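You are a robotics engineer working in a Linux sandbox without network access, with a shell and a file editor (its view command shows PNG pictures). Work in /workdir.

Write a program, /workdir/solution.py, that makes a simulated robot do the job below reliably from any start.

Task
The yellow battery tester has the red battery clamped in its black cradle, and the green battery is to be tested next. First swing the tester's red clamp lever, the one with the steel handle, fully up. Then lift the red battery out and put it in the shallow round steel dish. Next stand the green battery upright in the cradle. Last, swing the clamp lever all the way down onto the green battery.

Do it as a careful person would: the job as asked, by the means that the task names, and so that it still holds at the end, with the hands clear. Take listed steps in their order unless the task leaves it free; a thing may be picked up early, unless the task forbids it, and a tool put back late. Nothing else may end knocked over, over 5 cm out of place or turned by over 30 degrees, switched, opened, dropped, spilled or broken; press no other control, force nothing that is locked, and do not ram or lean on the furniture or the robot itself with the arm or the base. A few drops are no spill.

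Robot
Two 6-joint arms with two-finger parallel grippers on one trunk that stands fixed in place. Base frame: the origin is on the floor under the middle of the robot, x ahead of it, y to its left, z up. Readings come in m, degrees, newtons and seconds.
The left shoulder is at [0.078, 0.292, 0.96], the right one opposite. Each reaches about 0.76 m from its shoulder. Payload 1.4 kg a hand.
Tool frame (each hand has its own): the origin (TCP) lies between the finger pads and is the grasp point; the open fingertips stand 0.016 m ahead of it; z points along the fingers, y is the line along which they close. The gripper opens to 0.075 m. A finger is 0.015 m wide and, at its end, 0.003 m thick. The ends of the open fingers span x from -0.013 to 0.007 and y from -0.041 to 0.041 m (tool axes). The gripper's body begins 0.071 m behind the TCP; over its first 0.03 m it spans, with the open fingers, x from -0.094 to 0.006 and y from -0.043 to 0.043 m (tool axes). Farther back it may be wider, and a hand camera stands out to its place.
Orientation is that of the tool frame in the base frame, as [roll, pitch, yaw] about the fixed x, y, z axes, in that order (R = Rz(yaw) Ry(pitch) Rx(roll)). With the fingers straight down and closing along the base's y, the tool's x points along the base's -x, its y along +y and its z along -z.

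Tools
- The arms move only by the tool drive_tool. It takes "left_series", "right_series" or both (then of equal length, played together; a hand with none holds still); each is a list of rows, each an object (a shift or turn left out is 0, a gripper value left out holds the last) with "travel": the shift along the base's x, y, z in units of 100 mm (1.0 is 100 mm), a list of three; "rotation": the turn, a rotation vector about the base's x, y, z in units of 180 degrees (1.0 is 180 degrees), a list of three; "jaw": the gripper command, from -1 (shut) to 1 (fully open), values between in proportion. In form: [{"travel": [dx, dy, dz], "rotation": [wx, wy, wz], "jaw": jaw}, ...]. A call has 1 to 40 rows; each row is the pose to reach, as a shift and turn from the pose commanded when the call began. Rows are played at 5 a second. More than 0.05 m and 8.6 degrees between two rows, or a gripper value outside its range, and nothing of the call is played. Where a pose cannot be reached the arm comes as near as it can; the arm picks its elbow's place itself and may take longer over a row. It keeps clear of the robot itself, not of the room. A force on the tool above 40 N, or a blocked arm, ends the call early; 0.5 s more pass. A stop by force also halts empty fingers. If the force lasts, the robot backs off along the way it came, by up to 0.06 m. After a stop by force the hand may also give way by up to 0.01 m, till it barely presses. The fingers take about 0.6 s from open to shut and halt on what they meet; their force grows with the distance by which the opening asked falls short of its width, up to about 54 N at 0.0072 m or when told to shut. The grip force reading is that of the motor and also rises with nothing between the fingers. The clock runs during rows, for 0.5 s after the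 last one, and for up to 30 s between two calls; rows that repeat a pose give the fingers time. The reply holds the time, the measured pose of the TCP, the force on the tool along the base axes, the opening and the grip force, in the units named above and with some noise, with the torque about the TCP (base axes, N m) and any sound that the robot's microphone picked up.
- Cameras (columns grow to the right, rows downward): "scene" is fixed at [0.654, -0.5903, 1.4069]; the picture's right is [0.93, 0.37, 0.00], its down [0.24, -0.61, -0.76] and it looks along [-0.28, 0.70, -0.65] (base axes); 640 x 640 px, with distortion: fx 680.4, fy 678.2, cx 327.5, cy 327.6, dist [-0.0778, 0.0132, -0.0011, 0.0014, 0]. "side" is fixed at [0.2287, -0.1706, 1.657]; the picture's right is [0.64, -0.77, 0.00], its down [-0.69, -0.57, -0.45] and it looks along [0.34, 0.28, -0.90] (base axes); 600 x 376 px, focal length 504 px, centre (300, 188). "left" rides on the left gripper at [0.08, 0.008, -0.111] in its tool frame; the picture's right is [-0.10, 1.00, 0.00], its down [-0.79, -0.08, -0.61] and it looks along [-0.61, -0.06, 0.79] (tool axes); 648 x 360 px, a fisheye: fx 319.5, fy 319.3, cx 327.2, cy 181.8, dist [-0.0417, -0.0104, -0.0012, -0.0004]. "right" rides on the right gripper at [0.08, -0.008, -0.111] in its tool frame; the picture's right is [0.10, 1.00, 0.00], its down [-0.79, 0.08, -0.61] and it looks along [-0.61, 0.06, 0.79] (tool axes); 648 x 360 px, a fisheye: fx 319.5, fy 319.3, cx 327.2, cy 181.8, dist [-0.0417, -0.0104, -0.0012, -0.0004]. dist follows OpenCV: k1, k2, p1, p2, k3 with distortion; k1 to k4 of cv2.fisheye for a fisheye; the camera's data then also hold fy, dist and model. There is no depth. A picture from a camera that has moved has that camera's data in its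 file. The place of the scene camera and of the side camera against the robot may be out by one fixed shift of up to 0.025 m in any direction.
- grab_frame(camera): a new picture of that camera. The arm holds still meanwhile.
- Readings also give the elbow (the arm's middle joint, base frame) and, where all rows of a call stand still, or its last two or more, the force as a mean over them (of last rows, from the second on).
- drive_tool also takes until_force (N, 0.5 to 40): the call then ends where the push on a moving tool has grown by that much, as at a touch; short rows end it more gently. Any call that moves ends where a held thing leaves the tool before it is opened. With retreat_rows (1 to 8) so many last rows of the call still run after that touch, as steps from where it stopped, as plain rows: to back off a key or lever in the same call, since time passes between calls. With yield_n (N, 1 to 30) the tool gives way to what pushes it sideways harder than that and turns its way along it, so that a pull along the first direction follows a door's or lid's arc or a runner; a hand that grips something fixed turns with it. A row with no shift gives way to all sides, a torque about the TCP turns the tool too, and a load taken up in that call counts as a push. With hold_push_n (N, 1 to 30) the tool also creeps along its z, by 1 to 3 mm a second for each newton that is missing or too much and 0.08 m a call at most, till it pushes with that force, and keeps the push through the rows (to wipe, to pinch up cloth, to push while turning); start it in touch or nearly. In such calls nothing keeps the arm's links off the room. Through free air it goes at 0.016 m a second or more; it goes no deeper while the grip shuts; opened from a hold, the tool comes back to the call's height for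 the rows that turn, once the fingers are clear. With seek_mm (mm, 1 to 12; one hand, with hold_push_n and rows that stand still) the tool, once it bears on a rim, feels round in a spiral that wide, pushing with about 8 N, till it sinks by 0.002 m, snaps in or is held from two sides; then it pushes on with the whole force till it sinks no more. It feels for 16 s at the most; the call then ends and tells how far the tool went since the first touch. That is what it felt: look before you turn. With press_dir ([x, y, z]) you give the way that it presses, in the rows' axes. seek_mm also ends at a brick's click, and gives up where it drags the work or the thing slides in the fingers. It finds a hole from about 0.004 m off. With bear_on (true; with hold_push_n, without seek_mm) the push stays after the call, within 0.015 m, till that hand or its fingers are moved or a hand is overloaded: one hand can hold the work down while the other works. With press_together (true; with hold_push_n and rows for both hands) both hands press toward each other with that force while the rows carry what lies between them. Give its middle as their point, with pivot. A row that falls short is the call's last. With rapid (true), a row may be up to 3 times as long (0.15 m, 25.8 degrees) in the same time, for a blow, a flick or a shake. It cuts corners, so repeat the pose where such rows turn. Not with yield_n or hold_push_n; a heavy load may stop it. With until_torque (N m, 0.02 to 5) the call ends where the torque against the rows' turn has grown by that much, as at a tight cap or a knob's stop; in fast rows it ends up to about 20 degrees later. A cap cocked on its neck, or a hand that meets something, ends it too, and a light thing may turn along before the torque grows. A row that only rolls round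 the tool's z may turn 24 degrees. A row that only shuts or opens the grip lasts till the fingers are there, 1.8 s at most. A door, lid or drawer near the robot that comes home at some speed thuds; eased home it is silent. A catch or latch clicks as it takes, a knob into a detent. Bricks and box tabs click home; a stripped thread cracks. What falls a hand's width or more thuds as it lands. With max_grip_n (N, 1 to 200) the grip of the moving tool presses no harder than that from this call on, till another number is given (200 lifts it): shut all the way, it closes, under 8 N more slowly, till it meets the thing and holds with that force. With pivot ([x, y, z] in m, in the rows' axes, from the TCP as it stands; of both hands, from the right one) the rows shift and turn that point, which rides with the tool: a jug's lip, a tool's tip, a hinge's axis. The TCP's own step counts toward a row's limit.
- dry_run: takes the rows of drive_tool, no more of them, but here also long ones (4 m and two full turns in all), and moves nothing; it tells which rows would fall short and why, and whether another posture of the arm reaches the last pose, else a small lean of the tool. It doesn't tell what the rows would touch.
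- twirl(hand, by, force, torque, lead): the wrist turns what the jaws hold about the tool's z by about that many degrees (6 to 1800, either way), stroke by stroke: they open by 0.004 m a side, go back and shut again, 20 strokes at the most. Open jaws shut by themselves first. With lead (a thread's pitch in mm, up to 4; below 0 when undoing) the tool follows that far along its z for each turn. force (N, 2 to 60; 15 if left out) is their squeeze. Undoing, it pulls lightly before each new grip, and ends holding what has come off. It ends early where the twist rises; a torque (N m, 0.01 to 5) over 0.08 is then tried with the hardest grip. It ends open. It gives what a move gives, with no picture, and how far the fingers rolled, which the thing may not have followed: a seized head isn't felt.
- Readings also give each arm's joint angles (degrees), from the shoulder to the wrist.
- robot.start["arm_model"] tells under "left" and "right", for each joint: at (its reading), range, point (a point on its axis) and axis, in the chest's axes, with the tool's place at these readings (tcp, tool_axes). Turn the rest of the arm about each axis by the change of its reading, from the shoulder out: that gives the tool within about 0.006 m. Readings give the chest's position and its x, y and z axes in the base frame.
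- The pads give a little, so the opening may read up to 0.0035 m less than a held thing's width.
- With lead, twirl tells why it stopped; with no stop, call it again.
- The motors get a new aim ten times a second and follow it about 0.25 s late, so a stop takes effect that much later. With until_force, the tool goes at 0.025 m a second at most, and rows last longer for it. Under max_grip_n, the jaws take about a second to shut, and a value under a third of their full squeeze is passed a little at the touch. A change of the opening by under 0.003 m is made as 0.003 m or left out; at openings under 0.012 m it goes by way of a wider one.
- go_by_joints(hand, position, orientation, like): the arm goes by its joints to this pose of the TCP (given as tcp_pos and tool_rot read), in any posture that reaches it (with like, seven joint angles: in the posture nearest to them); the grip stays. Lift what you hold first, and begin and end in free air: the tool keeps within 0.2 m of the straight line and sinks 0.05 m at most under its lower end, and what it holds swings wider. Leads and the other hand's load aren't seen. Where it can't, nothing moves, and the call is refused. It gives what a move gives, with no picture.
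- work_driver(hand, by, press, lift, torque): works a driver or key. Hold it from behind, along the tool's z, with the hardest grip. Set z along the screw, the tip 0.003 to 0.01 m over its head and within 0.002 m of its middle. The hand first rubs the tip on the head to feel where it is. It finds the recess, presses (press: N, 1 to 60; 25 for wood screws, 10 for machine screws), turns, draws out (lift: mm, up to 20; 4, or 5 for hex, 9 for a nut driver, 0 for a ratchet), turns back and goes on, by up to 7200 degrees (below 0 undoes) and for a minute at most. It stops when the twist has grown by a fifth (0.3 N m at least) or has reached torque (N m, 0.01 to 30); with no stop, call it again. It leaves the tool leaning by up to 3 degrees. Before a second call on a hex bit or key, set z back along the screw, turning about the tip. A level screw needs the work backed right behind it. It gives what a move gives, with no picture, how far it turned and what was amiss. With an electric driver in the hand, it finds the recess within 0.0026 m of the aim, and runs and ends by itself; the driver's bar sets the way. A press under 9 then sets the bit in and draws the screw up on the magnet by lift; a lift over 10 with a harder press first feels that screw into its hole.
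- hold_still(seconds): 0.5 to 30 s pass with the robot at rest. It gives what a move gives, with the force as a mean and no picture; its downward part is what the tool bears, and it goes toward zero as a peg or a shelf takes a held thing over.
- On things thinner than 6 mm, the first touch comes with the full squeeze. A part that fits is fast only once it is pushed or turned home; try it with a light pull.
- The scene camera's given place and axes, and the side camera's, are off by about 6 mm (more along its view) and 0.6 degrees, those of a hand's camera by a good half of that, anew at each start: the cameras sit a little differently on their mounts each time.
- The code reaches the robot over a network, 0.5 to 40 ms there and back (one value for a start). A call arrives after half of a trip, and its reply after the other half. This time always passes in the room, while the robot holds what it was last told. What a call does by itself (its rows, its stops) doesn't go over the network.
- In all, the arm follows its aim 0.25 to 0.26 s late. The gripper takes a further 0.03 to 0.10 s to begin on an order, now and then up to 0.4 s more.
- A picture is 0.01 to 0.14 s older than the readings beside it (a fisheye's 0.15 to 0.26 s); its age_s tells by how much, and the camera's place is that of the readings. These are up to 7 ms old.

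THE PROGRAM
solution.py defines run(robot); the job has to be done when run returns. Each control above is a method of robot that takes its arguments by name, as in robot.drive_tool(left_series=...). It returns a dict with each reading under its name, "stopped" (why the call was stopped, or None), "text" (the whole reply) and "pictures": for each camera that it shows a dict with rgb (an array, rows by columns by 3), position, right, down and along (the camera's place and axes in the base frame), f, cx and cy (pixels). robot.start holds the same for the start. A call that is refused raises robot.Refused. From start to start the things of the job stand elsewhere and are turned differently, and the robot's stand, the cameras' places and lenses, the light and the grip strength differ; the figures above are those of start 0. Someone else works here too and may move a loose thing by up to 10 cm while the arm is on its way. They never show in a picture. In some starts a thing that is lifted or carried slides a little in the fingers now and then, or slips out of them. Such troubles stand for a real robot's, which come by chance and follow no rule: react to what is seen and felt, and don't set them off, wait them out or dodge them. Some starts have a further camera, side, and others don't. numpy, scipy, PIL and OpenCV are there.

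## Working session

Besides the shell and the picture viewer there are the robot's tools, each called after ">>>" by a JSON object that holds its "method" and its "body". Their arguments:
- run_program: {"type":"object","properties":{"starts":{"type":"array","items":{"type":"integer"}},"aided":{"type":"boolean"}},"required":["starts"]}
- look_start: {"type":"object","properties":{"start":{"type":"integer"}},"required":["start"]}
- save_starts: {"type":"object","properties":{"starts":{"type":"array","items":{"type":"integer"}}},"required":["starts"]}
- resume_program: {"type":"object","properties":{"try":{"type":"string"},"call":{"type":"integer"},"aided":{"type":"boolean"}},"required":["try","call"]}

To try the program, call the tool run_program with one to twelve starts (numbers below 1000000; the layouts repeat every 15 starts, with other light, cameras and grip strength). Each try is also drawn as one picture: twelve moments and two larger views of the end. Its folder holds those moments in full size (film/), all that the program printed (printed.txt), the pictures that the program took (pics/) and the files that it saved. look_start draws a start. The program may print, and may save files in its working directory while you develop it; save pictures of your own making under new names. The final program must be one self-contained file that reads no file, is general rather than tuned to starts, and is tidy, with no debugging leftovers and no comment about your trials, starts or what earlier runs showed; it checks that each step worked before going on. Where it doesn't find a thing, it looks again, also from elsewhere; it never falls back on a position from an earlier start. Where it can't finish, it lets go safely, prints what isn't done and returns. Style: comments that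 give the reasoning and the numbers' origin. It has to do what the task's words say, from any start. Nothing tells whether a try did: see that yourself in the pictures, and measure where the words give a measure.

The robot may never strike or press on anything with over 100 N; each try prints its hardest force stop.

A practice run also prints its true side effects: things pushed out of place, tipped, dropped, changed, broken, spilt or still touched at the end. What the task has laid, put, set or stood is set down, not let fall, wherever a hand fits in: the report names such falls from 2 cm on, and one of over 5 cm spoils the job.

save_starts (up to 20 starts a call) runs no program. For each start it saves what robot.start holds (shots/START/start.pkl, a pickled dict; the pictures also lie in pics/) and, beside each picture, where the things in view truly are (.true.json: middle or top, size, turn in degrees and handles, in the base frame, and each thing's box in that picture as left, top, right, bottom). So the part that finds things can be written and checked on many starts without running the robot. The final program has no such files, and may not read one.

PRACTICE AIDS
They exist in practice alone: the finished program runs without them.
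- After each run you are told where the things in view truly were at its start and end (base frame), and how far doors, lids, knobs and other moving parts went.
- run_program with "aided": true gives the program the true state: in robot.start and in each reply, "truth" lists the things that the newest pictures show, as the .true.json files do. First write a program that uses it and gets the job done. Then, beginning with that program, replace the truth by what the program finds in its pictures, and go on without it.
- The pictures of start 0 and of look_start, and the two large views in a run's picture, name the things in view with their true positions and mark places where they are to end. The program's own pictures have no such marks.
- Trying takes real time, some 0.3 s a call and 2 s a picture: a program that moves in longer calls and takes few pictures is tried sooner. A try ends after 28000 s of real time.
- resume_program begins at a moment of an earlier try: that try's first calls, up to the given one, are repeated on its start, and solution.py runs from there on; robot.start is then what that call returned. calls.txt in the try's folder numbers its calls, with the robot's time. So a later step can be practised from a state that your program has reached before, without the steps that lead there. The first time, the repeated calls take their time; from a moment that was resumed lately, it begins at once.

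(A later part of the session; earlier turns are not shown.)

```bash
cd /workdir; cat parts/70_job.py
```

```text
# ---------------------------------------------------------------- the job

# Each hand waits beside the bench's near edge, out of the other's way and of the cameras' sight.
HOME = {"left": pose((0.25, 0.42, 1.03), aim(15, 20)), "right": pose((0.25, -0.42, 1.03), aim(15, -20))}
# Places (x, |y|, z, tilt, yaw) from which a hand's camera overlooks the bench.
LOOKOUTS = [(0.36, 0.2, 1.02, 15, -15), (0.5, 0.3, 1.02, 15, -45), (0.27, 0.1, 1.05, -10, 0)]

FINGERTIP = np.array([0.006, 0.0, 0.0165])  # the shut fingers' lowest corner when they lean
# Free yellow top to hold the tester down by: between cradle and test button, or beyond the button.
HOLD_SPOTS = np.array([[-0.018, -0.049, 0.0222], [0.007, -0.107, 0.0222]])
BUTTON_AND_CRADLE = np.vstack([solid.cloud for solid in TESTER if solid.corners[:, 2].max() > 0.03])
HOLD_FORCE = 13.0  # N; with the tester's own 4.5 N that outweighs 1.4 N m at the hinge
# Grips on the lever: its point, the point between the pads that takes it, and the width there.
Grip = namedtuple("Grip", "lever tool width")
PLATE = Grip((-0.043, 0.0, 0.001), (-0.002, 0.0, 0.007), 0.0172)  # the red plate's end, by its sides
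HANDLE = Grip((-0.044, 0.0, 0.022), (-0.003, 0.0, 0.003), 0.007)  # the handle's near leg, by its sides
BOTH_LEGS = Grip((-0.029, 0.0, 0.017), (0.0, 0.0, 0.0), 0.04)  # the handle's length, from the left
LEVER_SHUT = 1.2  # degrees, lying on a battery's nub
LEVER_CATCH = 8.0  # the catch acts below this angle
PRESS_DOWN = np.array([0.25, 0.0, -1.0])  # leaning toward the post, against the closing torque's tipping
STEEPEST = 78  # degrees from straight down at which the hand's camera still hangs 4 cm over the bench
MOST_TORQUE = 1.5  # N m; the stiffest catch, 25 N at the handle, takes 1.05


class Job:
    def __init__(self, robot):
        self.robot = robot
        self.hands = self.left, self.right = Hand(robot, "left"), Hand(robot, "right")
        self.left.other, self.right.other = self.right, self.left
        self.bench = Bench(self.hands)
        self.tester_touched = False  # since a fixed camera last saw it
        self.catch = 0.0  # the torque last used on a stiff catch
        self.cameras = {name: None for name in ("scene", "side") if name in robot.start["pictures"]}
        for hand in self.hands:
            hand.see(robot.start["pictures"][hand.side])

    # ------------------------------------------------------------ looking

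    def fixed_view(self, name):
        view = View(self.robot.grab_frame(camera=name)["pictures"][name], name)
        view.blockers = [(gripper(hand.opening) + HAND_BODY, hand.pose) for hand in self.hands]
        if self.cameras[name] is not None:
            view.T = self.cameras[name]
        return view

    def hand_view(self, hand):
        view = hand.see()
        view.blockers.append((gripper(hand.other.opening) + HAND_BODY, hand.other.pose))
        return view

    def sight(self, hand, needed=True, close=False):
        """Corrects a hand's pose by where its camera sees the tester; returns the corrected view.

        close: from near the lever the yellow body is out of sight, so what stands on it counts too.
        """
        bench, view = self.bench, self.hand_view(hand)
        parts = ["lever", *filter(bench.seated, bench.cells)] if close else []
        model = TESTER + [solid for solids, T in bench.things(*{"tester", *bench.cells} - {*parts}) if close
                          for solid in placed(solids, inv(bench.tester) @ T)]
        slack = [0.01] * 3 + [3] * 3 if hand.located else [0.025] * 3 + [4] * 3
        T, share, count = view.locate(model, bench.tester, slack, bench.things("tester", *parts),
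                                      80 if close or not hand.located else 40)
        # A hand's error changes slowly; a bigger jump means that the tester has been moved.
        if share < 0.5 or count < 40 or apart(T[:3, 3], bench.tester[:3, 3]) > (0.03 if hand.located else 0.06):
            if needed:
                raise Trouble(f"the {hand.side} camera doesn't see the tester where it was")
            return view
        fix = bench.tester @ inv(T)
        hand.correct(fix @ hand.pose)
        view.T, view.blockers[0] = fix @ view.T, (view.blockers[0][0], hand.pose)
        return view

    def all_views(self):
        """The fixed cameras first, then the hands' cameras from one lookout after another."""
        for name in self.cameras:
            yield self.fixed_view(name)
        for x, y, z, tilt, yaw in LOOKOUTS:
            for hand, side in ((self.left, 1), (self.right, -1)):
                if not hand.carrying and not (hand.other.carrying and hand.other.position[1] * side > -0.1):
                    self.travel(hand, pose((x, side * y, z), aim(tilt, side * yaw)), WIDEST)
                    view = self.hand_view(hand) if self.bench.tester is None else self.sight(hand, needed=False)
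                    self.park(hand)
                    yield view

    def survey(self):
        """Finds everything anew; later views are taken only while something is missing or doubtful."""
        bench, taken, more = self.bench, [], self.all_views()

        def search(finder, *args, sure=0.0):
            best = None
            for i in range(len(self.cameras) + 2 * len(LOOKOUTS)):
                taken.extend(islice(more, i + 1 - len(taken)) if i >= len(taken) else [])
                found = finder(taken[i], *args) if i < len(taken) else None
                best = max(filter(None, (best, found)), key=lambda find: find[1], default=None)
                if best and best[1] > sure - 0.04 * i:
                    break
            return best and best[0]

        tester = search(self.spot_tester)
        if tester is None:
            raise Trouble("the tester isn't to be seen")
        if bench.tester is None or not self.tester_touched and apart(tester[:3, 3], bench.tester[:3, 3]) > 0.025:
            bench.home = tester  # where someone else has put it, it is to stay
        bench.move_tester(tester)
        self.tester_touched = False
        if any(T is None for T in self.cameras.values()):
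            taken.extend(islice(more, max(0, len(self.cameras) - len(taken))))
            for view in taken:
                self.register(view)
        angle = search(self.spot_lever)
        if angle is None:
            raise Trouble("the lever isn't to be seen")
        bench.angle = angle
        for paint in bench.cells:
            if all(hand.carrying != paint for hand in self.hands):
                bench.cells[paint] = search(self.spot_cell, paint, sure=0.7)
        bench.dish = search(self.spot_dish, sure=0.58)

    def spot_tester(self, view):
        bench = self.bench
        if view.fisheye:
            slack = [0.03, 0.03, 0.012, 3, 3, 20]
        elif self.cameras[view.camera] is None:
            slack = [0.03, 0.03, 0.02, 0.7, 0.7, 20]
        else:
            slack = [0.03, 0.03, 0.001, 0.2, 0.2, 20]
        found = None
        if bench.tester is not None:
            T, share, count = view.locate(TESTER, bench.tester, slack, bench.things("tester"), 20)
            found = (T, count) if share > 0.8 and count > 50 else None
        seated = "red" if bench.tester is None else next(filter(bench.seated, bench.cells), None)
        found = found or find_tester(view, bench.angle, seated, slack)
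        if found and self.cameras.get(view.camera) is None:
            view.T = upright(found[0]) @ inv(found[0]) @ view.T
        return found and (upright(found[0]), found[1])

    def register(self, view):
        """A fixed camera's stated place is out by up to 3 cm: the tester, once found, gives the true one."""
        bench = self.bench
        if view.camera in self.cameras and self.cameras[view.camera] is None:
            T, share, count = view.locate(TESTER, bench.tester, [0.03] * 3 + [0.7] * 3, bench.things("tester"))
            if share > 0.7 and count > 40:
                view.T = self.cameras[view.camera] = bench.tester @ inv(T) @ view.T

    def spot_lever(self, view):
        return find_lever(view, self.bench.tester, self.bench.things("lever"))

    def spot_cell(self, view, paint):
        """Looks for a battery in the cradle, and else anywhere; where it was before counts for more."""
        bench, others = self.bench, self.bench.things(paint)
        found = fit_cell(view, paint, seat(bench.tester), others, 0.002, 1.0, 4)
        if found and apart(found[0][:3, 3], bench.tester[:3, 3]) < 0.007:
            return found[0], found[1] + 0.2
        candidates = [(T, merit + 0.06 * (lean(T) < 20)) for T, merit in find_cells(view, paint, others)]
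        found = bench.cells[paint] is not None and fit_cell(view, paint, bench.cells[paint], others, 0.004, 2.0, 6)
        if found:  # a wrong guess of standing or lying isn't to outlast a better sight, though
            candidates.append((found[0], found[1] + 0.03 + 0.06 * (lean(found[0]) < 20)))
        found = max(candidates, key=lambda fit: fit[1], default=None)
        return found and (bench.grounded(view, found[0]), found[1])

    def spot_dish(self, view):
        """Other edges on the bench score up to 0.48 as a ring; less will do where the dish was before."""
        place, score = find_dish(view, self.bench.things())
        if place is not None and self.bench.dish is not None and apart(place, self.bench.dish) < 0.01:
            score += 0.15
        return (place, score) if score > 0.5 else None

    # ------------------------------------------------------------ getting about

    def ease(self, hand, T, obstacles, opening, rise=0.0):
        """From 0 to 1: how freely a hand gets to a pose, from behind and from above; below 0 it doesn't."""
        poses = [T, backed(T, 0.025), backed(T, 0.05), shifted(T, rise * UP)]
        spare = hand.spare(poses).min() / 8
        if spare < 0:
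            return spare
        return min(spare, 1, (clearance(hand_solids(opening), poses, obstacles, BENCH - 0.008) - 0.003) / 0.009)

    def easiest(self, hand, poses, obstacles, opening, also=lambda T: T, least=0.0):
        """The first of these poses that the hand gets to freely, and to `also` of it; else the best, or None."""
        best = (least - 0.05, None)
        for T in poses:
            ease = min(self.ease(hand, P, obstacles, opening) for P in (T, also(T)))
            if ease > best[0] + 0.05:
                best = (ease, T)
            if ease > 0.95:
                break
        return best[1]

    def ways(self, hand, target):
        """Lists of waypoints to a pose, from the low and short ones to the high ones."""
        start = hand.pose

        def raised(T, height, slant=0.0):
            rise = max(BENCH + height - T[2, 3], 0)
            return shifted(T, rise * (UP - slant * T[:3, 2] * (1, 1, 0)))

        if hand.carrying:
            half = part_way(start, target, 0.5)[:3, :3]
            front = apply(self.bench.tester, [(-0.07, -0.04, 0), (-0.1, -0.08, 0), (-0.07, 0.04, 0)])
            for height in (max(start[2, 3], target[2, 3]) - BENCH, 0.13, 0.2):
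                up, over = raised(start, height), raised(target, height)
                yield [up, over, target]
                for via in front:
                    yield [up, pose((*via[:2], up[2, 3]), half), over, target]
            return
        if apart(start[:3, 3], target[:3, 3]) < 0.13:
            yield [target]
        # Over longer ways an empty hand stays above the tallest tools about, which aren't modelled.
        for height in (0.16, 0.22):
            for slant in (0.5, 0.0, 1.2):
                up, over = raised(start, height, slant), raised(target, height, slant)
                yield [up, over, target]
                yield [up, *hand.sweep(up, over), target]

    def travel(self, hand, target, opening=None):
        """Takes a hand to a pose by the first way that it reaches and that clears the known things."""
        bench, start = self.bench, hand.pose
        solids = hand_solids(max(hand.opening, opening or 0))
        if hand.carrying:
            solids = solids + [Solid("plain", apply(hand.cell, CELL[hand.carrying][0].corners[::3]))]
        obstacles = bench.obstacles(hand)
        room = min(0.012, clearance(solids, [start, target], obstacles) - 0.002)
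        options = [(way, between(start, way, 0.012)) for way in self.ways(hand, target)]
        if hand.carrying:  # should it slip, it mustn't land on the test button
            button = apply(bench.tester, BUTTON)
            options.sort(key=lambda option: min(apart(T[:3, 3], button) for T in option[1]) < 0.04)
        for way, poses in options:
            spare = hand.spare([start] + poses)
            if spare[1:].min() > min(spare[0], spare[-1], 1) - 1 and clearance(solids, poses, obstacles) > room:
                return hand.go(*way, within=0.008, step=0.015 if hand.carrying else 0.03, opening=opening)
        raise Trouble(f"the {hand.side} hand finds no clear way")

    def back_off(self, hand, distance, rise=0.0):
        """Draws a hand back along its fingers; where the arm can't, more toward its shoulder."""
        start = shifted(hand.pose, rise * UP)
        inward = unit((hand.arm.points[0] - hand.position) * (1, 1, 0))
        ends = [shifted(backed(start, distance * (1 - share / 2)), distance * share * inward) for share in (0, 0.5, 1)]
        hand.move(start, ends[np.minimum(hand.spare(ends), 0).argmax()], step=0.01)

    def park(self, hand):
        if np.linalg.norm(hand.position - HOME[hand.side][:3, 3]) > 0.04:
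            self.travel(hand, HOME[hand.side])

    def withdraw(self):
        """Lets go of whatever isn't being carried and gets both hands clear of the things."""
        for hand in self.hands:
            if hand.gripping and not hand.carrying:
                hand.release()
            if hand.position[2] < BENCH + 0.16 and self.bench.tester is not None:
                near = clearance(hand_solids(hand.opening), [hand.pose], self.bench.obstacles(hand)) < 0.015
                hand.relax()
                if near:
                    self.back_off(hand, *((0.0, 0.03) if hand.carrying else (0.04, 0.012)))
        for hand in self.hands:
            if not hand.carrying:
                self.park(hand)

    # ------------------------------------------------------------ the lever

    def hold_tester(self, left_poses):
        """The tester is lighter than its catch is stiff, so the right hand's fingertips press it down."""
        hand, bench = self.right, self.bench
        obstacles = np.vstack([bench.obstacles(hand, "tester"), apply(bench.tester, BUTTON_AND_CRADLE)]
                              + [apply(T, solid.cloud) for T in left_poses for solid in hand_solids(0.064)])
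        for spot in apply(bench.tester, HOLD_SPOTS):
            touch = self.easiest(hand, [with_point(bench.tester[:3, :3] @ aim(tilt, yaw), FINGERTIP, spot)
                                        for tilt in (38, 45, 52) for yaw in (35, 50, 20, 65, 5)],
                                 obstacles, 0.0, lambda T: shifted(T, 0.03 * UP), least=0.3)
< truncated lines 271-343 >
...     self.back_off(hand, 0.04)

    def stroke(self, grip, to, place=None):
        """Turns the lever toward an angle as far as one grip allows, and slides the tester to `place`.

        The hand holds hard and turns with the lever: a torque doesn't drag the tester as a push would.
        With no place given, the tester goes back toward where it first stood.
        """
        hand, bench = self.left, self.bench
        obstacles, whole = bench.obstacles(hand, "lever"), to - bench.angle
        best = (0.0, None, 0.0)
        for tilt in range(STEEPEST, 0, -6):
            target = self.on_lever(grip, tilt)
            ease = self.ease(hand, target, obstacles, grip.width + 0.024)
            for by in np.linspace(0, whole, int(abs(whole) / 6) + 2)[1:]:
                if ease < 0.3 or not 0 < tilt - by <= STEEPEST:
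                    break
                ease = min(ease, self.ease(hand, self.swung(target, by), obstacles, grip.width + 0.026))
                if ease >= 0.3 and abs(by) + 5 * ease > best[0]:
                    best = (abs(by) + 5 * ease, target, by)
        _, target, by = best
        if target is None:
            raise Trouble("the left hand has no room to turn the lever")
        self.take_lever(grip, target)
        start = hand.pose
        while abs(by) > 6 and hand.spare([self.swung(start, by)])[0] < 0:  # a close look may cost reach
            by -= 3 * np.sign(by)
        places = [part_way(bench.tester, bench.home if place is None else place, s) for s in (1, 0.6, 0.3, 0)]
        place = places[np.minimum(hand.spare([self.swung(start, by, T) for T in places]), 1).argmax()]
        free = max(by, min(0, LEVER_CATCH - bench.angle))
        hand.move(*[self.swung(start, share * free, part_way(bench.tester, place, share))
                    for share in np.linspace(0, 1, int(abs(free) / 3) + 4)], touching=True)
        if by < free:  # into the catch, with as much force as the wrist can spare
            hand.move(self.swung(start, by, place), touching=True, push=place[:3, :3] @ PRESS_DOWN * 7)
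        bench.move_tester(place)
        self.leave_lever(by)

    def side_grip(self, way, place, least):
        """The pose for taking both legs of the handle, were the tester at `place`; None if there is no room.

        The jaws have to be within 14 degrees of square: any more and their squeeze spins the tester.
        """
        hand, bench = self.left, self.bench
        seated = list(filter(bench.seated, bench.cells))
        obstacles = bench.obstacles(hand, "tester", "lever", *seated)
        if clearance(TESTER[:1], [place], obstacles, 0) < 0.008 and not np.allclose(place, bench.tester):
            return None
        poses = [self.swung(self.on_lever(BOTH_LEGS, tilt, yaw), 0, place)
                 for yaw in (-87, -82, -77) for tilt in (66, 60, 72, 54, 78)]
        about = lever_pose(place, 13 if way > 0 else -8) @ inv(lever_pose(place, 0))
        return self.easiest(hand, poses, obstacles, BOTH_LEGS.width + 0.026, lambda T: about @ T, least)

    def work_catch(self, way):
        """Turns the lever out of its catch (+1) or into it (-1), holding the handle by both its legs.

        A pinch slips at a third of a N m, so it serves only where this grip has no room. The torque grows
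        in small steps, each counted from where the hand is, so nothing is wound up when the catch gives.
        """
        hand, bench = self.left, self.bench
        self.face_lever(side=True)
        target = self.side_grip(way, bench.tester, 0.45)
        if target is None:  # at the end of the arm's reach, the tester is first turned a little toward it
            places = [bench.home @ pose(TESTER_MIDDLE + (dx, 0, 0), turn("z", yaw)) @ pose(-TESTER_MIDDLE)
                      for dx, yaw in ((0, 0), (0, 10), (-0.015, 14), (0, 18), (-0.03, 18))]
            place = next((T for T in places if self.side_grip(way, T, 0.8) is not None), None)
            if place is not None:
                self.face_lever()
                self.stroke(HANDLE, bench.angle, place)
                self.face_lever(side=True)
            target = self.side_grip(way, bench.tester, 0.0)
        grip = BOTH_LEGS
        if target is None:
            self.face_lever()
            grip, target = HANDLE, self.easiest(hand, [self.on_lever(HANDLE, tilt) for tilt in (62, 70, 54, 78, 46)],
                                                bench.obstacles(hand, "lever"), HANDLE.width + 0.026,
                                                lambda T: self.swung(T, 18 if way > 0 else -10))
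        if target is None:
            raise Trouble("the left hand has no room to grip the handle")
        if way > 0:
            self.hold_tester([target, backed(target, 0.04), self.swung(target, 15)])
        self.take_lever(grip, target)
        start, width = hand.pose, hand.opening
        axis, handle = apply(pose(rotation=bench.tester[:3, :3]), [(0, 1, 0), grip.lever])
        # On the way down, 10 N at the handle for each N m keep the tester from tipping; the rest is torque.
        force = bench.tester[:3, :3] @ PRESS_DOWN * (10 if way < 0 else 0)
        torque = (way - np.cross(handle, force) @ axis) * axis
        # Shutting takes about what opening took; each further try gets more.
        most = MOST_TORQUE if way > 0 else min(self.catch + 0.3, MOST_TORQUE)
        for self.catch in np.arange(0.2, most + 0.05, 0.1):
            hand.move(self.swung(hand.pose, 0.5 * way), touching=True,
                      push=self.catch * force, torque=self.catch * torque)
            turned = np.degrees(gap(start, hand.pose)[1] @ axis)
            # The pads alone give 6 degrees for each N m; closing jaws mean that the handle is slipping.
            if turned > LEVER_CATCH + 4 or hand.opening < width - 0.002:
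                break
        self.leave_lever(turned)

    def raise_lever(self):
        bench = self.bench
        if bench.angle < LEVER_CATCH:
            return self.work_catch(+1)
        self.face_lever()
        for _ in range(5):
            if LEVER_CATCH - 2 < bench.angle < LEVER_UP - 3:
                self.stroke(HANDLE if bench.angle < 25 else PLATE, LEVER_UP + 2)
                self.face_lever()

    def lower_lever(self):
        bench = self.bench
        if bench.angle < LEVER_CATCH + 3:
            return self.work_catch(-1)
        for _ in range(6):
            if bench.angle > LEVER_CATCH + 3:
                self.face_lever()
                self.stroke(*((PLATE, 25) if bench.angle > 45 else (HANDLE, LEVER_SHUT - 3)))

    # ------------------------------------------------------------ the batteries

    def goal(self, paint):
        return self.bench.dish + DISH_FLOOR * UP if paint == "red" else apply(self.bench.tester, CRADLE_FLOOR * UP)

    def headings(self, hand, place):
        """Yaws for a hand at a place, the most natural first."""
        natural = bearing(place - hand.arm.points[0])
        return [natural + turned for turned in (0, 15, -15, 30, -30, 45, -45)]

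    def best_rest(self, hand, cell, place, standing, obstacles):
        """The easiest pose at which to set down a battery held so: (ease, pose)."""
        best = (-np.inf, None)
        for yaw in self.headings(hand, place):
            T = rest_pose(cell, place, yaw, standing)
            ease = self.ease(hand, T, obstacles, 0.06, 0.025)
            if ease > best[0] + 0.05:
                best = (ease, T)
            if ease > 0.95:
                break
        return best

    def choose_grip(self, paint):
        """The hand, tilt and yaw with which a standing battery is best taken and brought to its goal."""
        T, best = self.bench.cells[paint], (0.0, None)
        for tilt in (45, 50, 38, 54, 30, 20):
            for hand in sorted(self.hands, key=lambda hand: apart(hand.arm.points[0], T[:3, 3])):
                held, obstacles = inv(grip_pose(T, tilt, 0)) @ T, self.bench.obstacles(hand, paint)
                there = self.best_rest(hand, held, self.goal(paint), True, obstacles)[0]
                for yaw in self.headings(hand, T[:3, 3]):
                    if there > best[0] + 0.05:
                        ease = min(there, self.ease(hand, grip_pose(T, tilt, yaw), obstacles, 0.065, 0.03))
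                        if ease > best[0] + 0.05:
                            best = (ease, (hand, tilt, yaw))
        if best[1] is None:
            raise Trouble(f"no hand can bring the {paint} battery to its place")
        return best[1]

    def track_cell(self, hand, paint, shift):
        """Sees from close by where a loose battery is."""
        bench = self.bench
        view = self.sight(hand, needed=bench.seated(paint))
        found = fit_cell(view, paint, bench.cells[paint], bench.things(paint), shift)
        if not found or np.linalg.norm(gap(found[0], bench.cells[paint])[0]) > 3 * shift:
            raise Trouble(f"the {paint} battery isn't where it was")
        bench.cells[paint] = found[0]

    def check_grip(self, hand, at_tester=False):
        """Sees how the battery sits in the jaws, since it may slide."""
        paint, view = hand.carrying, self.sight(hand, at_tester)
        found = fit_cell(view, paint, hand.pose @ hand.cell, self.bench.things(paint), 0.005, 5.0)
        if found:
            hand.cell = inv(hand.pose) @ found[0]
        return view

    def pick(self, paint):
        bench = self.bench
        hand, tilt, yaw = self.choose_grip(paint)

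        def target():
            return grip_pose(bench.cells[paint], tilt, yaw)

        self.travel(hand, backed(target(), 0.06), WIDEST)
        self.track_cell(hand, paint, 0.012)
        hand.go(backed(target(), 0.03), within=0.003, opening=0.065)
        self.track_cell(hand, paint, 0.005)
        hand.go(target(), step=0.008)
        self.track_cell(hand, paint, 0.004)
        hand.go(target(), step=0.004, within=0.003)
        if not 1.6 * CELL_RADIUS < hand.grip() < 2.3 * CELL_RADIUS:
            raise Trouble(f"the fingers shut to {hand.opening * 1000:.0f} mm, which isn't a battery's width")
        hand.cell, hand.carrying = inv(hand.pose) @ bench.cells[paint], paint
        hand.cell[1, 3] = 0  # the jaws centre it
        lifted = shifted(hand.pose, 0.026 * UP)
        hand.move(hand.pose, push=CELL_WEIGHT * UP)
        hand.go(lifted, step=0.005, within=0.004)
        self.check_grip(hand)
        return hand

    def lower(self, hand, rest, beyond):
        """Lowers the battery in small steps till it is borne; returns how far above `rest` that was.

        The force reading is too coarse for this, but the soft arm simply stays behind its command:
        10 mm of that is about the battery's weight.
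        """
        short = 0.0
        while short < 0.01 and hand.position[2] > rest[2, 3] - beyond:
            height = hand.position[2] - 0.004
            hand.move(shifted(rest, (height - rest[2, 3]) * UP), step=0.004, touching=True)
            missed = hand.position[2] - height
            short = short + missed if missed > 0.0025 else 0.0
        return hand.position[2] - rest[2, 3]

    def let_stand(self, hand):
        paint = hand.carrying
        self.bench.cells[paint] = self.bench.cell(paint)
        hand.release()
        self.back_off(hand, 0.05)

    def plan_rest(self, hand):
        ease, rest = self.best_rest(hand, hand.cell, self.goal(hand.carrying), True, self.bench.obstacles(hand))
        if ease < 0:
            raise Trouble(f"the {hand.side} hand can't reach the {hand.carrying} battery's place")
        return rest

    def dish_moved(self):
        before = self.bench.dish
        found = next(filter(None, (self.spot_dish(self.fixed_view(name)) for name in self.cameras)), None)
        if not found:
            raise Trouble("the dish isn't to be seen")
        self.bench.dish = found[0]
        return apart(before, found[0]) > 0.008

    def put_in_dish(self, hand):
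        for _ in range(3):
            self.travel(hand, shifted(self.plan_rest(hand), (DISH_HEIGHT + 0.012) * UP))
            self.check_grip(hand)
            if not self.dish_moved():
                break
        rest = self.plan_rest(hand)
        hand.go(shifted(rest, 0.015 * UP), step=0.008, within=0.005)
        self.lower(hand, rest, 0.015)
        self.let_stand(hand)

    def put_in_cradle(self, hand):
        bench, hover = self.bench, CRADLE_RIM - CRADLE_FLOOR + 0.008
        rest = self.plan_rest(hand)
        yaw = bearing(rest[:3, 1]) - 90
        self.travel(hand, shifted(rest, (hover + 0.01) * UP))
        for _ in range(4):
            self.check_grip(hand, True)
            rest = rest_pose(hand.cell, self.goal("green"), yaw, True)
            foot = apply(bench.cell("green"), -CELL_LENGTH / 2 * UP)
            if apart(foot, self.goal("green")) < 0.002 and hand.position[2] < rest[2, 3] + hover + 0.004:
                break
            hand.go(shifted(rest, hover * UP), step=0.004, within=0.002)
        if self.lower(hand, rest, 0.008) > 0.007:
            raise Trouble("the green battery stopped on the cradle's rim")
        self.let_stand(hand)

    def bring(self, paint):
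        bench = self.bench
        if bench.cell(paint) is None or (paint == "red" and bench.dish is None):
            raise Trouble(f"the {paint} battery or its place isn't to be seen")
        hand = next((hand for hand in self.hands if hand.carrying == paint), None) or self.pick(paint)
        (self.put_in_dish if paint == "red" else self.put_in_cradle)(hand)

    # ------------------------------------------------------------ the whole

    def to_do(self):
        """The steps that the last survey shows to be left, in their order."""
        bench, steps = self.bench, []
        if not bench.seated("green") and bench.angle < LEVER_UP - 5:
            steps.append(("swing the lever up", self.raise_lever))
        if not bench.in_dish("red"):
            steps.append(("put the red battery in the dish", lambda: self.bring("red")))
        if not bench.seated("green"):
            steps.append(("stand the green battery in the cradle", lambda: self.bring("green")))
        if not bench.seated("green") or bench.angle > LEVER_SHUT + 2.5:
            steps.append(("swing the lever down", self.lower_lever))
        return steps

    def work(self):
        for _ in range(10):
            try:
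                self.withdraw()
                self.survey()
                steps = self.to_do()
                if not steps:
                    print("Done.")
                    return
                print("Step:", steps[0][0])
                steps[0][1]()
            except (Trouble, self.robot.Refused) as trouble:
                print("Trouble:", trouble)


def grip_pose(cell, tilt, yaw):
    """A standing battery is held 13 mm above its middle: it hangs steady, and the fingertips clear the cradle."""
    return pose(cell[:3, 3] + 0.013 * UP, aim(tilt, yaw))


def run(robot):
    Job(robot).work()
```

```bash
cd /workdir; sed -n 258,348p parts/70_job.py
```

```text
                self.park(hand)

    # ------------------------------------------------------------ the lever

    def hold_tester(self, left_poses):
        """The tester is lighter than its catch is stiff, so the right hand's fingertips press it down."""
        hand, bench = self.right, self.bench
        obstacles = np.vstack([bench.obstacles(hand, "tester"), apply(bench.tester, BUTTON_AND_CRADLE)]
                              + [apply(T, solid.cloud) for T in left_poses for solid in hand_solids(0.064)])
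        for spot in apply(bench.tester, HOLD_SPOTS):
            touch = self.easiest(hand, [with_point(bench.tester[:3, :3] @ aim(tilt, yaw), FINGERTIP, spot)
                                        for tilt in (38, 45, 52) for yaw in (35, 50, 20, 65, 5)],
                                 obstacles, 0.0, lambda T: shifted(T, 0.03 * UP), least=0.3)
            if touch is not None:
                break
        else:
            raise Trouble("the right hand has no room to hold the tester")
        if not hand.located:
            self.travel(hand, shifted(backed(touch, 0.11), 0.05 * UP), WIDEST)
            self.sight(hand)
        self.travel(hand, shifted(backed(touch, 0.06), 0.03 * UP), WIDEST)
        self.sight(hand)
        hand.go(shifted(backed(touch, 0.02), 0.02 * UP), opening=0.0, within=0.004)
        self.sight(hand)
        hand.go(shifted(touch, 0.008 * UP), step=0.008, within=0.003)
        self.sight(hand)
        hand.move(shifted(touch, -0.002 * UP), step=0.004, touching=True)
        # Leaning the push along the fingers spares the weak wrist, and friction still holds it.
        # The links bend under the load, so the push is renewed from where the hand has got to.
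        push = HOLD_FORCE * (0.3 * unit(touch[:3, 2] * (1, 1, 0)) - UP)
        for share in (0.4, 1):
            tip = apply(hand.pose, FINGERTIP)
            if apart(tip, spot) > 0.008 or abs(tip[2] - spot[2]) > 0.008:
                raise Trouble("the fingertips didn't come to rest on the tester")
            hand.move(hand.pose, touching=True, push=share * push)

    def face_lever(self, side=False):
        """Brings the left hand before or beside the lever, and measures the angle unless it shows edge on."""
        hand, bench = self.left, self.bench
        place, yaw = ((-0.03, 0.075, 0.165), -58) if side else ((-0.075, 0, 0.155), 0)
        lookout = self.easiest(hand, [bench.tester @ pose(place, aim(tilt, yaw)) for tilt in (38, 45, 52, 28, 60)],
                               bench.obstacles(hand), WIDEST)
        if lookout is None:
            raise Trouble("the left hand has no room to look at the lever")
        if not hand.located:
            self.travel(hand, shifted(backed(lookout, 0.03), 0.01 * UP), WIDEST)
            self.sight(hand)
        self.travel(hand, lookout, WIDEST)
        if self.tester_touched:
            self.follow_tester()
        bench.angle = (self.spot_lever(self.sight(hand)) or [bench.angle])[0]

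    def follow_tester(self):
        """A hand on the lever drags the light tester by as much as its own error; the fixed cameras tell."""
        found = next(filter(None, (self.spot_tester(self.fixed_view(name)) for name in self.cameras)), None)
        if found:
            self.bench.move_tester(found[0])
        self.tester_touched = False

    def on_lever(self, grip, tilt, yaw=0):
        bench = self.bench
        return with_point(bench.tester[:3, :3] @ aim(tilt, yaw), grip.tool,
                          apply(lever_pose(bench.tester, bench.angle), grip.lever))

    def swung(self, T, degrees, place=None):
        """A hand on the lever, once that has turned and the tester has gone to `place`."""
        tester = self.bench.tester
        return lever_pose(tester if place is None else place, degrees) @ inv(lever_pose(tester, 0)) @ T

    def take_lever(self, grip, target):
        hand = self.left
        self.travel(hand, backed(target, 0.04), grip.width + 0.024)
        self.sight(hand, needed=False, close=True)
        hand.go(backed(target, 0.022), step=0.008, within=0.003)
        self.sight(hand, close=True)
        hand.go(target, step=0.005)
        self.tester_touched = True
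        # 10 mm short gives the full squeeze, yet can't spin the tester far should the handle slip.
        if abs(hand.grip(grip.width - 0.01) - grip.width) > 0.0045:
            raise Trouble(f"the fingers shut to {hand.opening * 1000:.0f} mm, which isn't the lever's width")

    def leave_lever(self, turned):
        hand, bench = self.left, self.bench
        bench.angle = np.clip(bench.angle + turned, LEVER_SHUT, LEVER_UP)
        hand.release()
        self.back_off(hand, 0.04)

    def stroke(self, grip, to, place=None):
        """Turns the lever toward an angle as far as one grip allows, and slides the tester to `place`.

        The hand holds hard and turns with the lever: a torque doesn't drag the tester as a push would.
```

```bash
cd /workdir; cat parts/20_solid.py parts/40_find.py
```

```text
# ---------------------------------------------------------------- shapes

PAINTS = ["yellow", "red", "green", "dark"]  # paints whose edges can be measured


class Solid:
    """A convex piece of one paint. "plain" shows no paint; "unknown" hides whatever is behind it."""

    def __init__(self, paint, corners):
        self.paint, self.corners = paint, np.asarray(corners, float)
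        self.faces = np.unique(ConvexHull(self.corners).equations.round(7), axis=0)

    def depth(self, origin, rays):
        """Distance along each ray to the solid; infinite where the ray misses it."""
        slope = rays @ self.faces[:, :3].T
        slope[slope == 0] = 1e-12
        t = -(self.faces[:, :3] @ origin + self.faces[:, 3]) / slope
        enter, leave = np.where(slope < 0, t, 0).max(1), np.where(slope > 0, t, np.inf).min(1)
        return np.where(enter < leave, enter, np.inf)

    def distance(self, points):
        """How far the points lie outside (a little too low off edges); below 0 inside."""
        return (points @ self.faces[:, :3].T + self.faces[:, 3]).max(1)

    @cached_property
    def cloud(self):
        """Points on the surface, about 8 mm apart."""
        axes = [np.linspace(low, high, int((high - low) / 0.008) + 2)
                for low, high in zip(self.corners.min(0), self.corners.max(0))]
        grid = np.stack(np.meshgrid(*axes), -1).reshape(-1, 3)
        return np.vstack([self.corners[::3], grid[np.abs(self.distance(grid) + 0.002) < 0.003]])


def block(paint, xs, ys, zs, radius=0.0):
    """A box between these limits, its edges rounded by `radius`."""
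    centres = np.array([(x, y, z) for x in xs for y in ys for z in zs], float)
    if radius == 0:
        return Solid(paint, centres)
    outward = np.sign(centres - centres.mean(0))
    octant = unit(np.array([(i, j, 3 - i - j) for i in range(4) for j in range(4 - i)], float))
    return Solid(paint, (centres[:, None] + radius * outward[:, None] * (octant - 1)).reshape(-1, 3))


def drum(paint, x, y, *rings, sides=32):
    """A round upright piece from its (radius, height) rings."""
    angles = np.arange(sides) * 2 * np.pi / sides
    return Solid(paint, [(x + r * np.cos(a), y + r * np.sin(a), z) for r, z in rings for a in angles])


def placed(solids, T):
    return [Solid(solid.paint, apply(T, solid.corners)) for solid in solids]


# Sizes in m, measured on the things themselves. The tester's frame has its origin on the bench
# under the middle of the cradle, x from the cradle to the lever's post, and z up.
BENCH = 0.78  # height of the bench top
CRADLE_FLOOR, CRADLE_RIM = 0.027, 0.039
HINGE = np.array([0.037, 0.0, 0.094])
LEVER_UP = 100.0  # degrees from lying on a battery to the upper stop
CELL_RADIUS, CELL_LENGTH = 0.0164, 0.0582  # a D cell without its plus nub
CELL_WEIGHT = 1.3  # N
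DISH_RIM, DISH_HEIGHT, DISH_BASE, DISH_FLOOR = 0.0615, 0.027, 0.040, 0.004

TESTER_MIDDLE = np.array([0.021, -0.044, 0.015])
BUTTON = np.array([-0.0122, -0.0844, 0.0357])
TESTER = [
    block("yellow", (-0.0342, 0.076), (-0.1192, 0.031), (0, 0.0222), radius=0.006),
    *[block("plain", xs, ys, (0.0222, CRADLE_RIM)) for side in ((-0.0238, -0.019), (0.019, 0.0238))
      for xs, ys in ((side, (-0.0238, 0.0238)), ((-0.0238, 0.0238), side))],  # the cradle's walls
    block("plain", (-0.019, 0.019), (-0.019, 0.019), (0.0222, CRADLE_FLOOR)),
    block("plain", (0.0322, 0.0426), (-0.0068, 0.0068), (0.0222, 0.092)),  # post
    drum("plain", 0.041, -0.0793, (0.0292, 0.0222), (0.0292, 0.0315)),  # dial
    drum("plain", *BUTTON[:2], (0.0133, 0.0222), (0.0133, 0.0253)),  # the test button's collar
    drum("red", *BUTTON[:2], (0.0096, 0.0253), (0.0096, BUTTON[2])),
    *[drum("plain", 0.0563, y, (0.0087, 0.0222), (0.0087, 0.024), (0.003, 0.031), sides=16)
      for y in (0.006, -0.024)],  # lamps
]
# The lever's frame has its origin in the hinge, and is the tester's when the lever is down.
LEVER = [
    block("red", (-0.0502, 0.0), (-0.0083, 0.0083), (-0.001, 0.0025)),
    drum("plain", -0.037, 0, (0.0075, -0.007), (0.0075, -0.001), sides=16),  # brass contact
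    *[block("plain", xs, (-0.0034, 0.0034), (0.0025, 0.026)) for xs in ((-0.0495, -0.043), (-0.0155, -0.009))],
    Solid("plain", [(x, y, z) for y in (-0.0034, 0.0034)
                    for x, z in ((-0.0495, 0.026), (-0.040, 0.0335), (-0.0185, 0.0335), (-0.009, 0.026))]),
]
# A battery's frame has its origin in its middle and z toward its plus end.
CELL = {paint: [drum(paint, 0, 0, (CELL_RADIUS - 0.001, -CELL_LENGTH / 2), (CELL_RADIUS, 0.001 - CELL_LENGTH / 2),
                     (CELL_RADIUS, CELL_LENGTH / 2 - 0.001), (CELL_RADIUS - 0.001, CELL_LENGTH / 2))]
        for paint in ("red", "green")}


def lever_pose(tester, angle):
    return tester @ pose(HINGE, turn("y", angle))


def gripper(opening, paint="unknown"):
    """The two wedge-shaped fingers and the slide behind them, in the tool's frame."""
    solids = [block("unknown", (-0.094, 0.008), (-opening / 2 - 0.032, opening / 2 + 0.032), (-0.1, -0.038))]
    for side in (-1, 1):
        # Cross-sections from the tip back: z, inner face, outer face, far edge.
        cuts = [[(x, side * (opening / 2 + y), z)
                 for x, y in ((0.006, inner), (0.006, outer), (far, inner), (far, inner + 0.002))]
                for z, inner, outer, far in ((0.0165, 0.0001, 0.0034, -0.0048), (-0.003, 0.0001, 0.0056, -0.0212),
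                                             (-0.04, 0.0046, 0.0198, -0.0545))]
        solids += [Solid(paint, cuts[0] + cuts[1]), Solid(paint, cuts[1] + cuts[2])]
    return solids


# What else of a hand can touch things, from the robot's description and pictures of the other hand.
HAND_BODY = [
    block("unknown", (-0.094, 0.008), (-0.055, 0.055), (-0.105, -0.062)),
    block("unknown", (-0.085, 0.0), (-0.04, 0.04), (-0.24, -0.105)),  # wrist
    block("unknown", (0.0, 0.1), (-0.02, 0.02), (-0.133, -0.1)),  # the camera on its stalk
]
DISH_WALL = drum("plain", 0, 0, (DISH_RIM, DISH_HEIGHT), ((DISH_BASE + DISH_RIM) / 2, DISH_HEIGHT / 2), sides=48).corners

# ---------------------------------------------------------------- finding things

WORK_AREA = np.array([[0.18, -0.6], [0.86, 0.6]])  # the part of the bench that the arms reach


def in_work_area(point):
    return point is not None and (WORK_AREA[0] < point[:2]).all() and (point[:2] < WORK_AREA[1]).all()


def blobs(view, paint, height, smallest, largest):
    """Patches of a paint with about the right area (m^2), as points at that height over the bench."""
    mask = cv2.morphologyEx(view.mask[paint].astype(np.uint8), cv2.MORPH_CLOSE, np.ones((3, 3), np.uint8))
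    _, _, stats, centres = cv2.connectedComponentsWithStats(mask)
    for pixels, centre in zip(stats[1:, cv2.CC_STAT_AREA], centres[1:]):
        point = view.on_level(centre, BENCH + height) if pixels > 40 and view.inside(centre) else None
        if in_work_area(point):
            if smallest < pixels * (np.linalg.norm(point - view.T[:3, 3]) / view.f[0]) ** 2 < largest:
                yield centre, point


def upright(T):
    """The same place and heading, standing on the bench."""
    return pose((T[0, 3], T[1, 3], BENCH), turn("z", bearing(T[:3, 0])))


def tester_parts(tester, angle, cell=None):
    """What stands on the tester, as (solids, pose) pairs."""
    parts = [(LEVER, lever_pose(tester, angle))]
    if cell:
        parts.append((CELL[cell], seat(tester)))
    return parts


def seat(tester):
    """The pose of a battery that stands in the cradle."""
    return tester @ pose((0, 0, CRADLE_FLOOR + CELL_LENGTH / 2))


def find_tester(view, angle, cell, slack):
    """The tester at any place and heading in one view: (pose, matched edge points), or None."""
    best = None
    for _, point in blobs(view, "yellow", 0.02, 0.002, 0.03):
        guesses = []
        for yaw in range(-180, 180, 15):
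            T = pose(rotation=turn("z", yaw))
            T = upright(shifted(T, point - apply(T, TESTER_MIDDLE)))
            T = view.slide(TESTER, T, 30, tester_parts(T, angle, cell))
            guesses.append((view.agreement(TESTER, T, tester_parts(T, angle, cell)), T))
        for _, T in sorted(guesses, key=lambda guess: -guess[0])[:3]:
            for reaches in ((12, 9, 7, 5), (5, 3, 2, 2)):  # what stands on it moves along between rounds
                T, share, count = view.fit(TESTER, upright(T), slack, tester_parts(T, angle, cell), reaches, T)
            if share > 0.7 and count > 50 and (best is None or count * share > best[0]):
                best = (count * share, T, count)
    return best and best[1:]


def find_lever(view, tester, others):
    """The lever's angle and its merit, or None: its red plate is fitted with only the hinge free."""
    slack = [0.0006] * 3 + [0.3, 30, 0.3]
    likely = sorted(range(0, 110, 6), key=lambda a: -view.agreement(LEVER, lever_pose(tester, a), others))[:3]
    fits = [view.fit(LEVER, lever_pose(tester, a), slack, others, (6, 4, 3, 2, 2), spacing=1.5) for a in likely]
    T, share, count = max(fits, key=lambda fit: fit[1] * fit[2])
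    along = tester[:3, :3].T @ T[:3, 0]
    return (np.degrees(np.arctan2(-along[2], along[0])), share) if share > 0.6 and count > 12 else None


def cell_pose(middle, axis):
    side = unit(np.cross(axis, (1, 0, 0) if abs(axis[2]) > 0.7 else UP))
    return pose(middle, np.c_[np.cross(side, axis), side, axis])


def fit_cell(view, paint, guess, others, shift=0.012, lean=3.0, reach=40):
    """A battery near a guess: (pose, merit from 0 to 1), or None."""
    T, share, count = view.locate(CELL[paint], guess, [shift] * 3 + [lean, lean, 1], others, reach, spacing=2.0)
    merit = share * view.agreement(CELL[paint], T, others)
    return (T, merit) if share > 0.65 and count > 18 and merit > 0.5 else None


def find_cells(view, paint, others):
    """Every battery of that paint in one view, standing or lying: a list of (pose, merit)."""
    found = []
    for pixel, _ in blobs(view, paint, 0.025, 0.0002, 0.005):
        guesses = []
        for height, axis in [(CELL_LENGTH / 2, UP)] + [(CELL_RADIUS, turn("z", a)[:, 0]) for a in range(0, 180, 20)]:
            middle = view.on_level(pixel, BENCH + height)
            if middle is not None:
                T = view.slide(CELL[paint], cell_pose(middle, axis), 25, others)
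                guesses.append((view.agreement(CELL[paint], T, others), T))
        best = sorted(guesses[1:], key=lambda guess: -guess[0])[:2]
        fits = [fit_cell(view, paint, T, others, lean=3.0 if T[2, 2] > 0.7 else 8.0, reach=15)
                for agreement, T in guesses[:1] + best if agreement > 0.4]
        if any(fits):
            found.append(max(filter(None, fits), key=lambda fit: fit[1]))
    return found


def ring_scores(view, xs, ys, radius, height, hidden):
    """For each place on a level grid, how much of a circle about it lies on edges that run its way."""
    grid = np.stack([*np.meshgrid(xs, ys), np.full((len(ys), len(xs)), height)], -1)
    pixels = view.project(grid).astype(np.float32)
    grey = np.log(cv2.GaussianBlur(view.grey, (0, 0), 0.7) + 25)
    du, dv = (cv2.remap(cv2.Sobel(grey, cv2.CV_32F, *d) / 8, pixels, None, cv2.INTER_LINEAR) for d in ((1, 0), (0, 1)))
    by_y, by_x = np.gradient(pixels, axis=(0, 1))
    slope = (du * by_x[..., 0] + dv * by_x[..., 1]) + 1j * (du * by_y[..., 0] + dv * by_y[..., 1])
    shown = view.inside(pixels) & (cv2.remap(hidden, pixels, None, cv2.INTER_NEAREST) == 0)
    # With doubled angles, bright and dark edges count alike and the bench's straight slots cancel out.
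    edge = shown * np.minimum(np.hypot(du, dv) / 0.025, 1) * np.exp(2j * np.angle(slope))
    cell = xs[1] - xs[0]
    n = int(radius / cell) + 4
    y, x = np.mgrid[-n:n + 1, -n:n + 1] * cell
    ring = np.exp(-0.5 * ((np.hypot(x, y) - radius) / 0.0013) ** 2)
    ring /= ring.sum()

    def around(values, kernel):
        return cv2.filter2D(values.astype(np.float32), -1, kernel.astype(np.float32), borderType=cv2.BORDER_CONSTANT)

    twice = 2 * np.arctan2(y, x)
    total = around(edge.real, ring * np.cos(twice)) + around(edge.imag, ring * np.sin(twice))
    return total / np.maximum(around(shown, ring), 0.7)


def find_dish(view, others, area=WORK_AREA, rises=(0.0,)):
    """The middle of the dish's underside and its score: the best match of its rim and its floor's edge."""
    xs, ys = (np.arange(low - 0.065, high + 0.065, 0.0015) for low, high in area.T)
    hidden = view.cover(others)
    best = (None, 0.0)
    for rise in rises:
        score = (0.6 * ring_scores(view, xs, ys, DISH_RIM, BENCH + rise + DISH_HEIGHT, hidden)
                 + 0.4 * ring_scores(view, xs, ys, DISH_BASE, BENCH + rise + DISH_FLOOR, hidden))
        j, i = np.unravel_index(score.argmax(), score.shape)
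        if score[j, i] > best[1]:
            best = (np.array([xs[i], ys[j], BENCH + rise]), float(score[j, i]))
    return best
```

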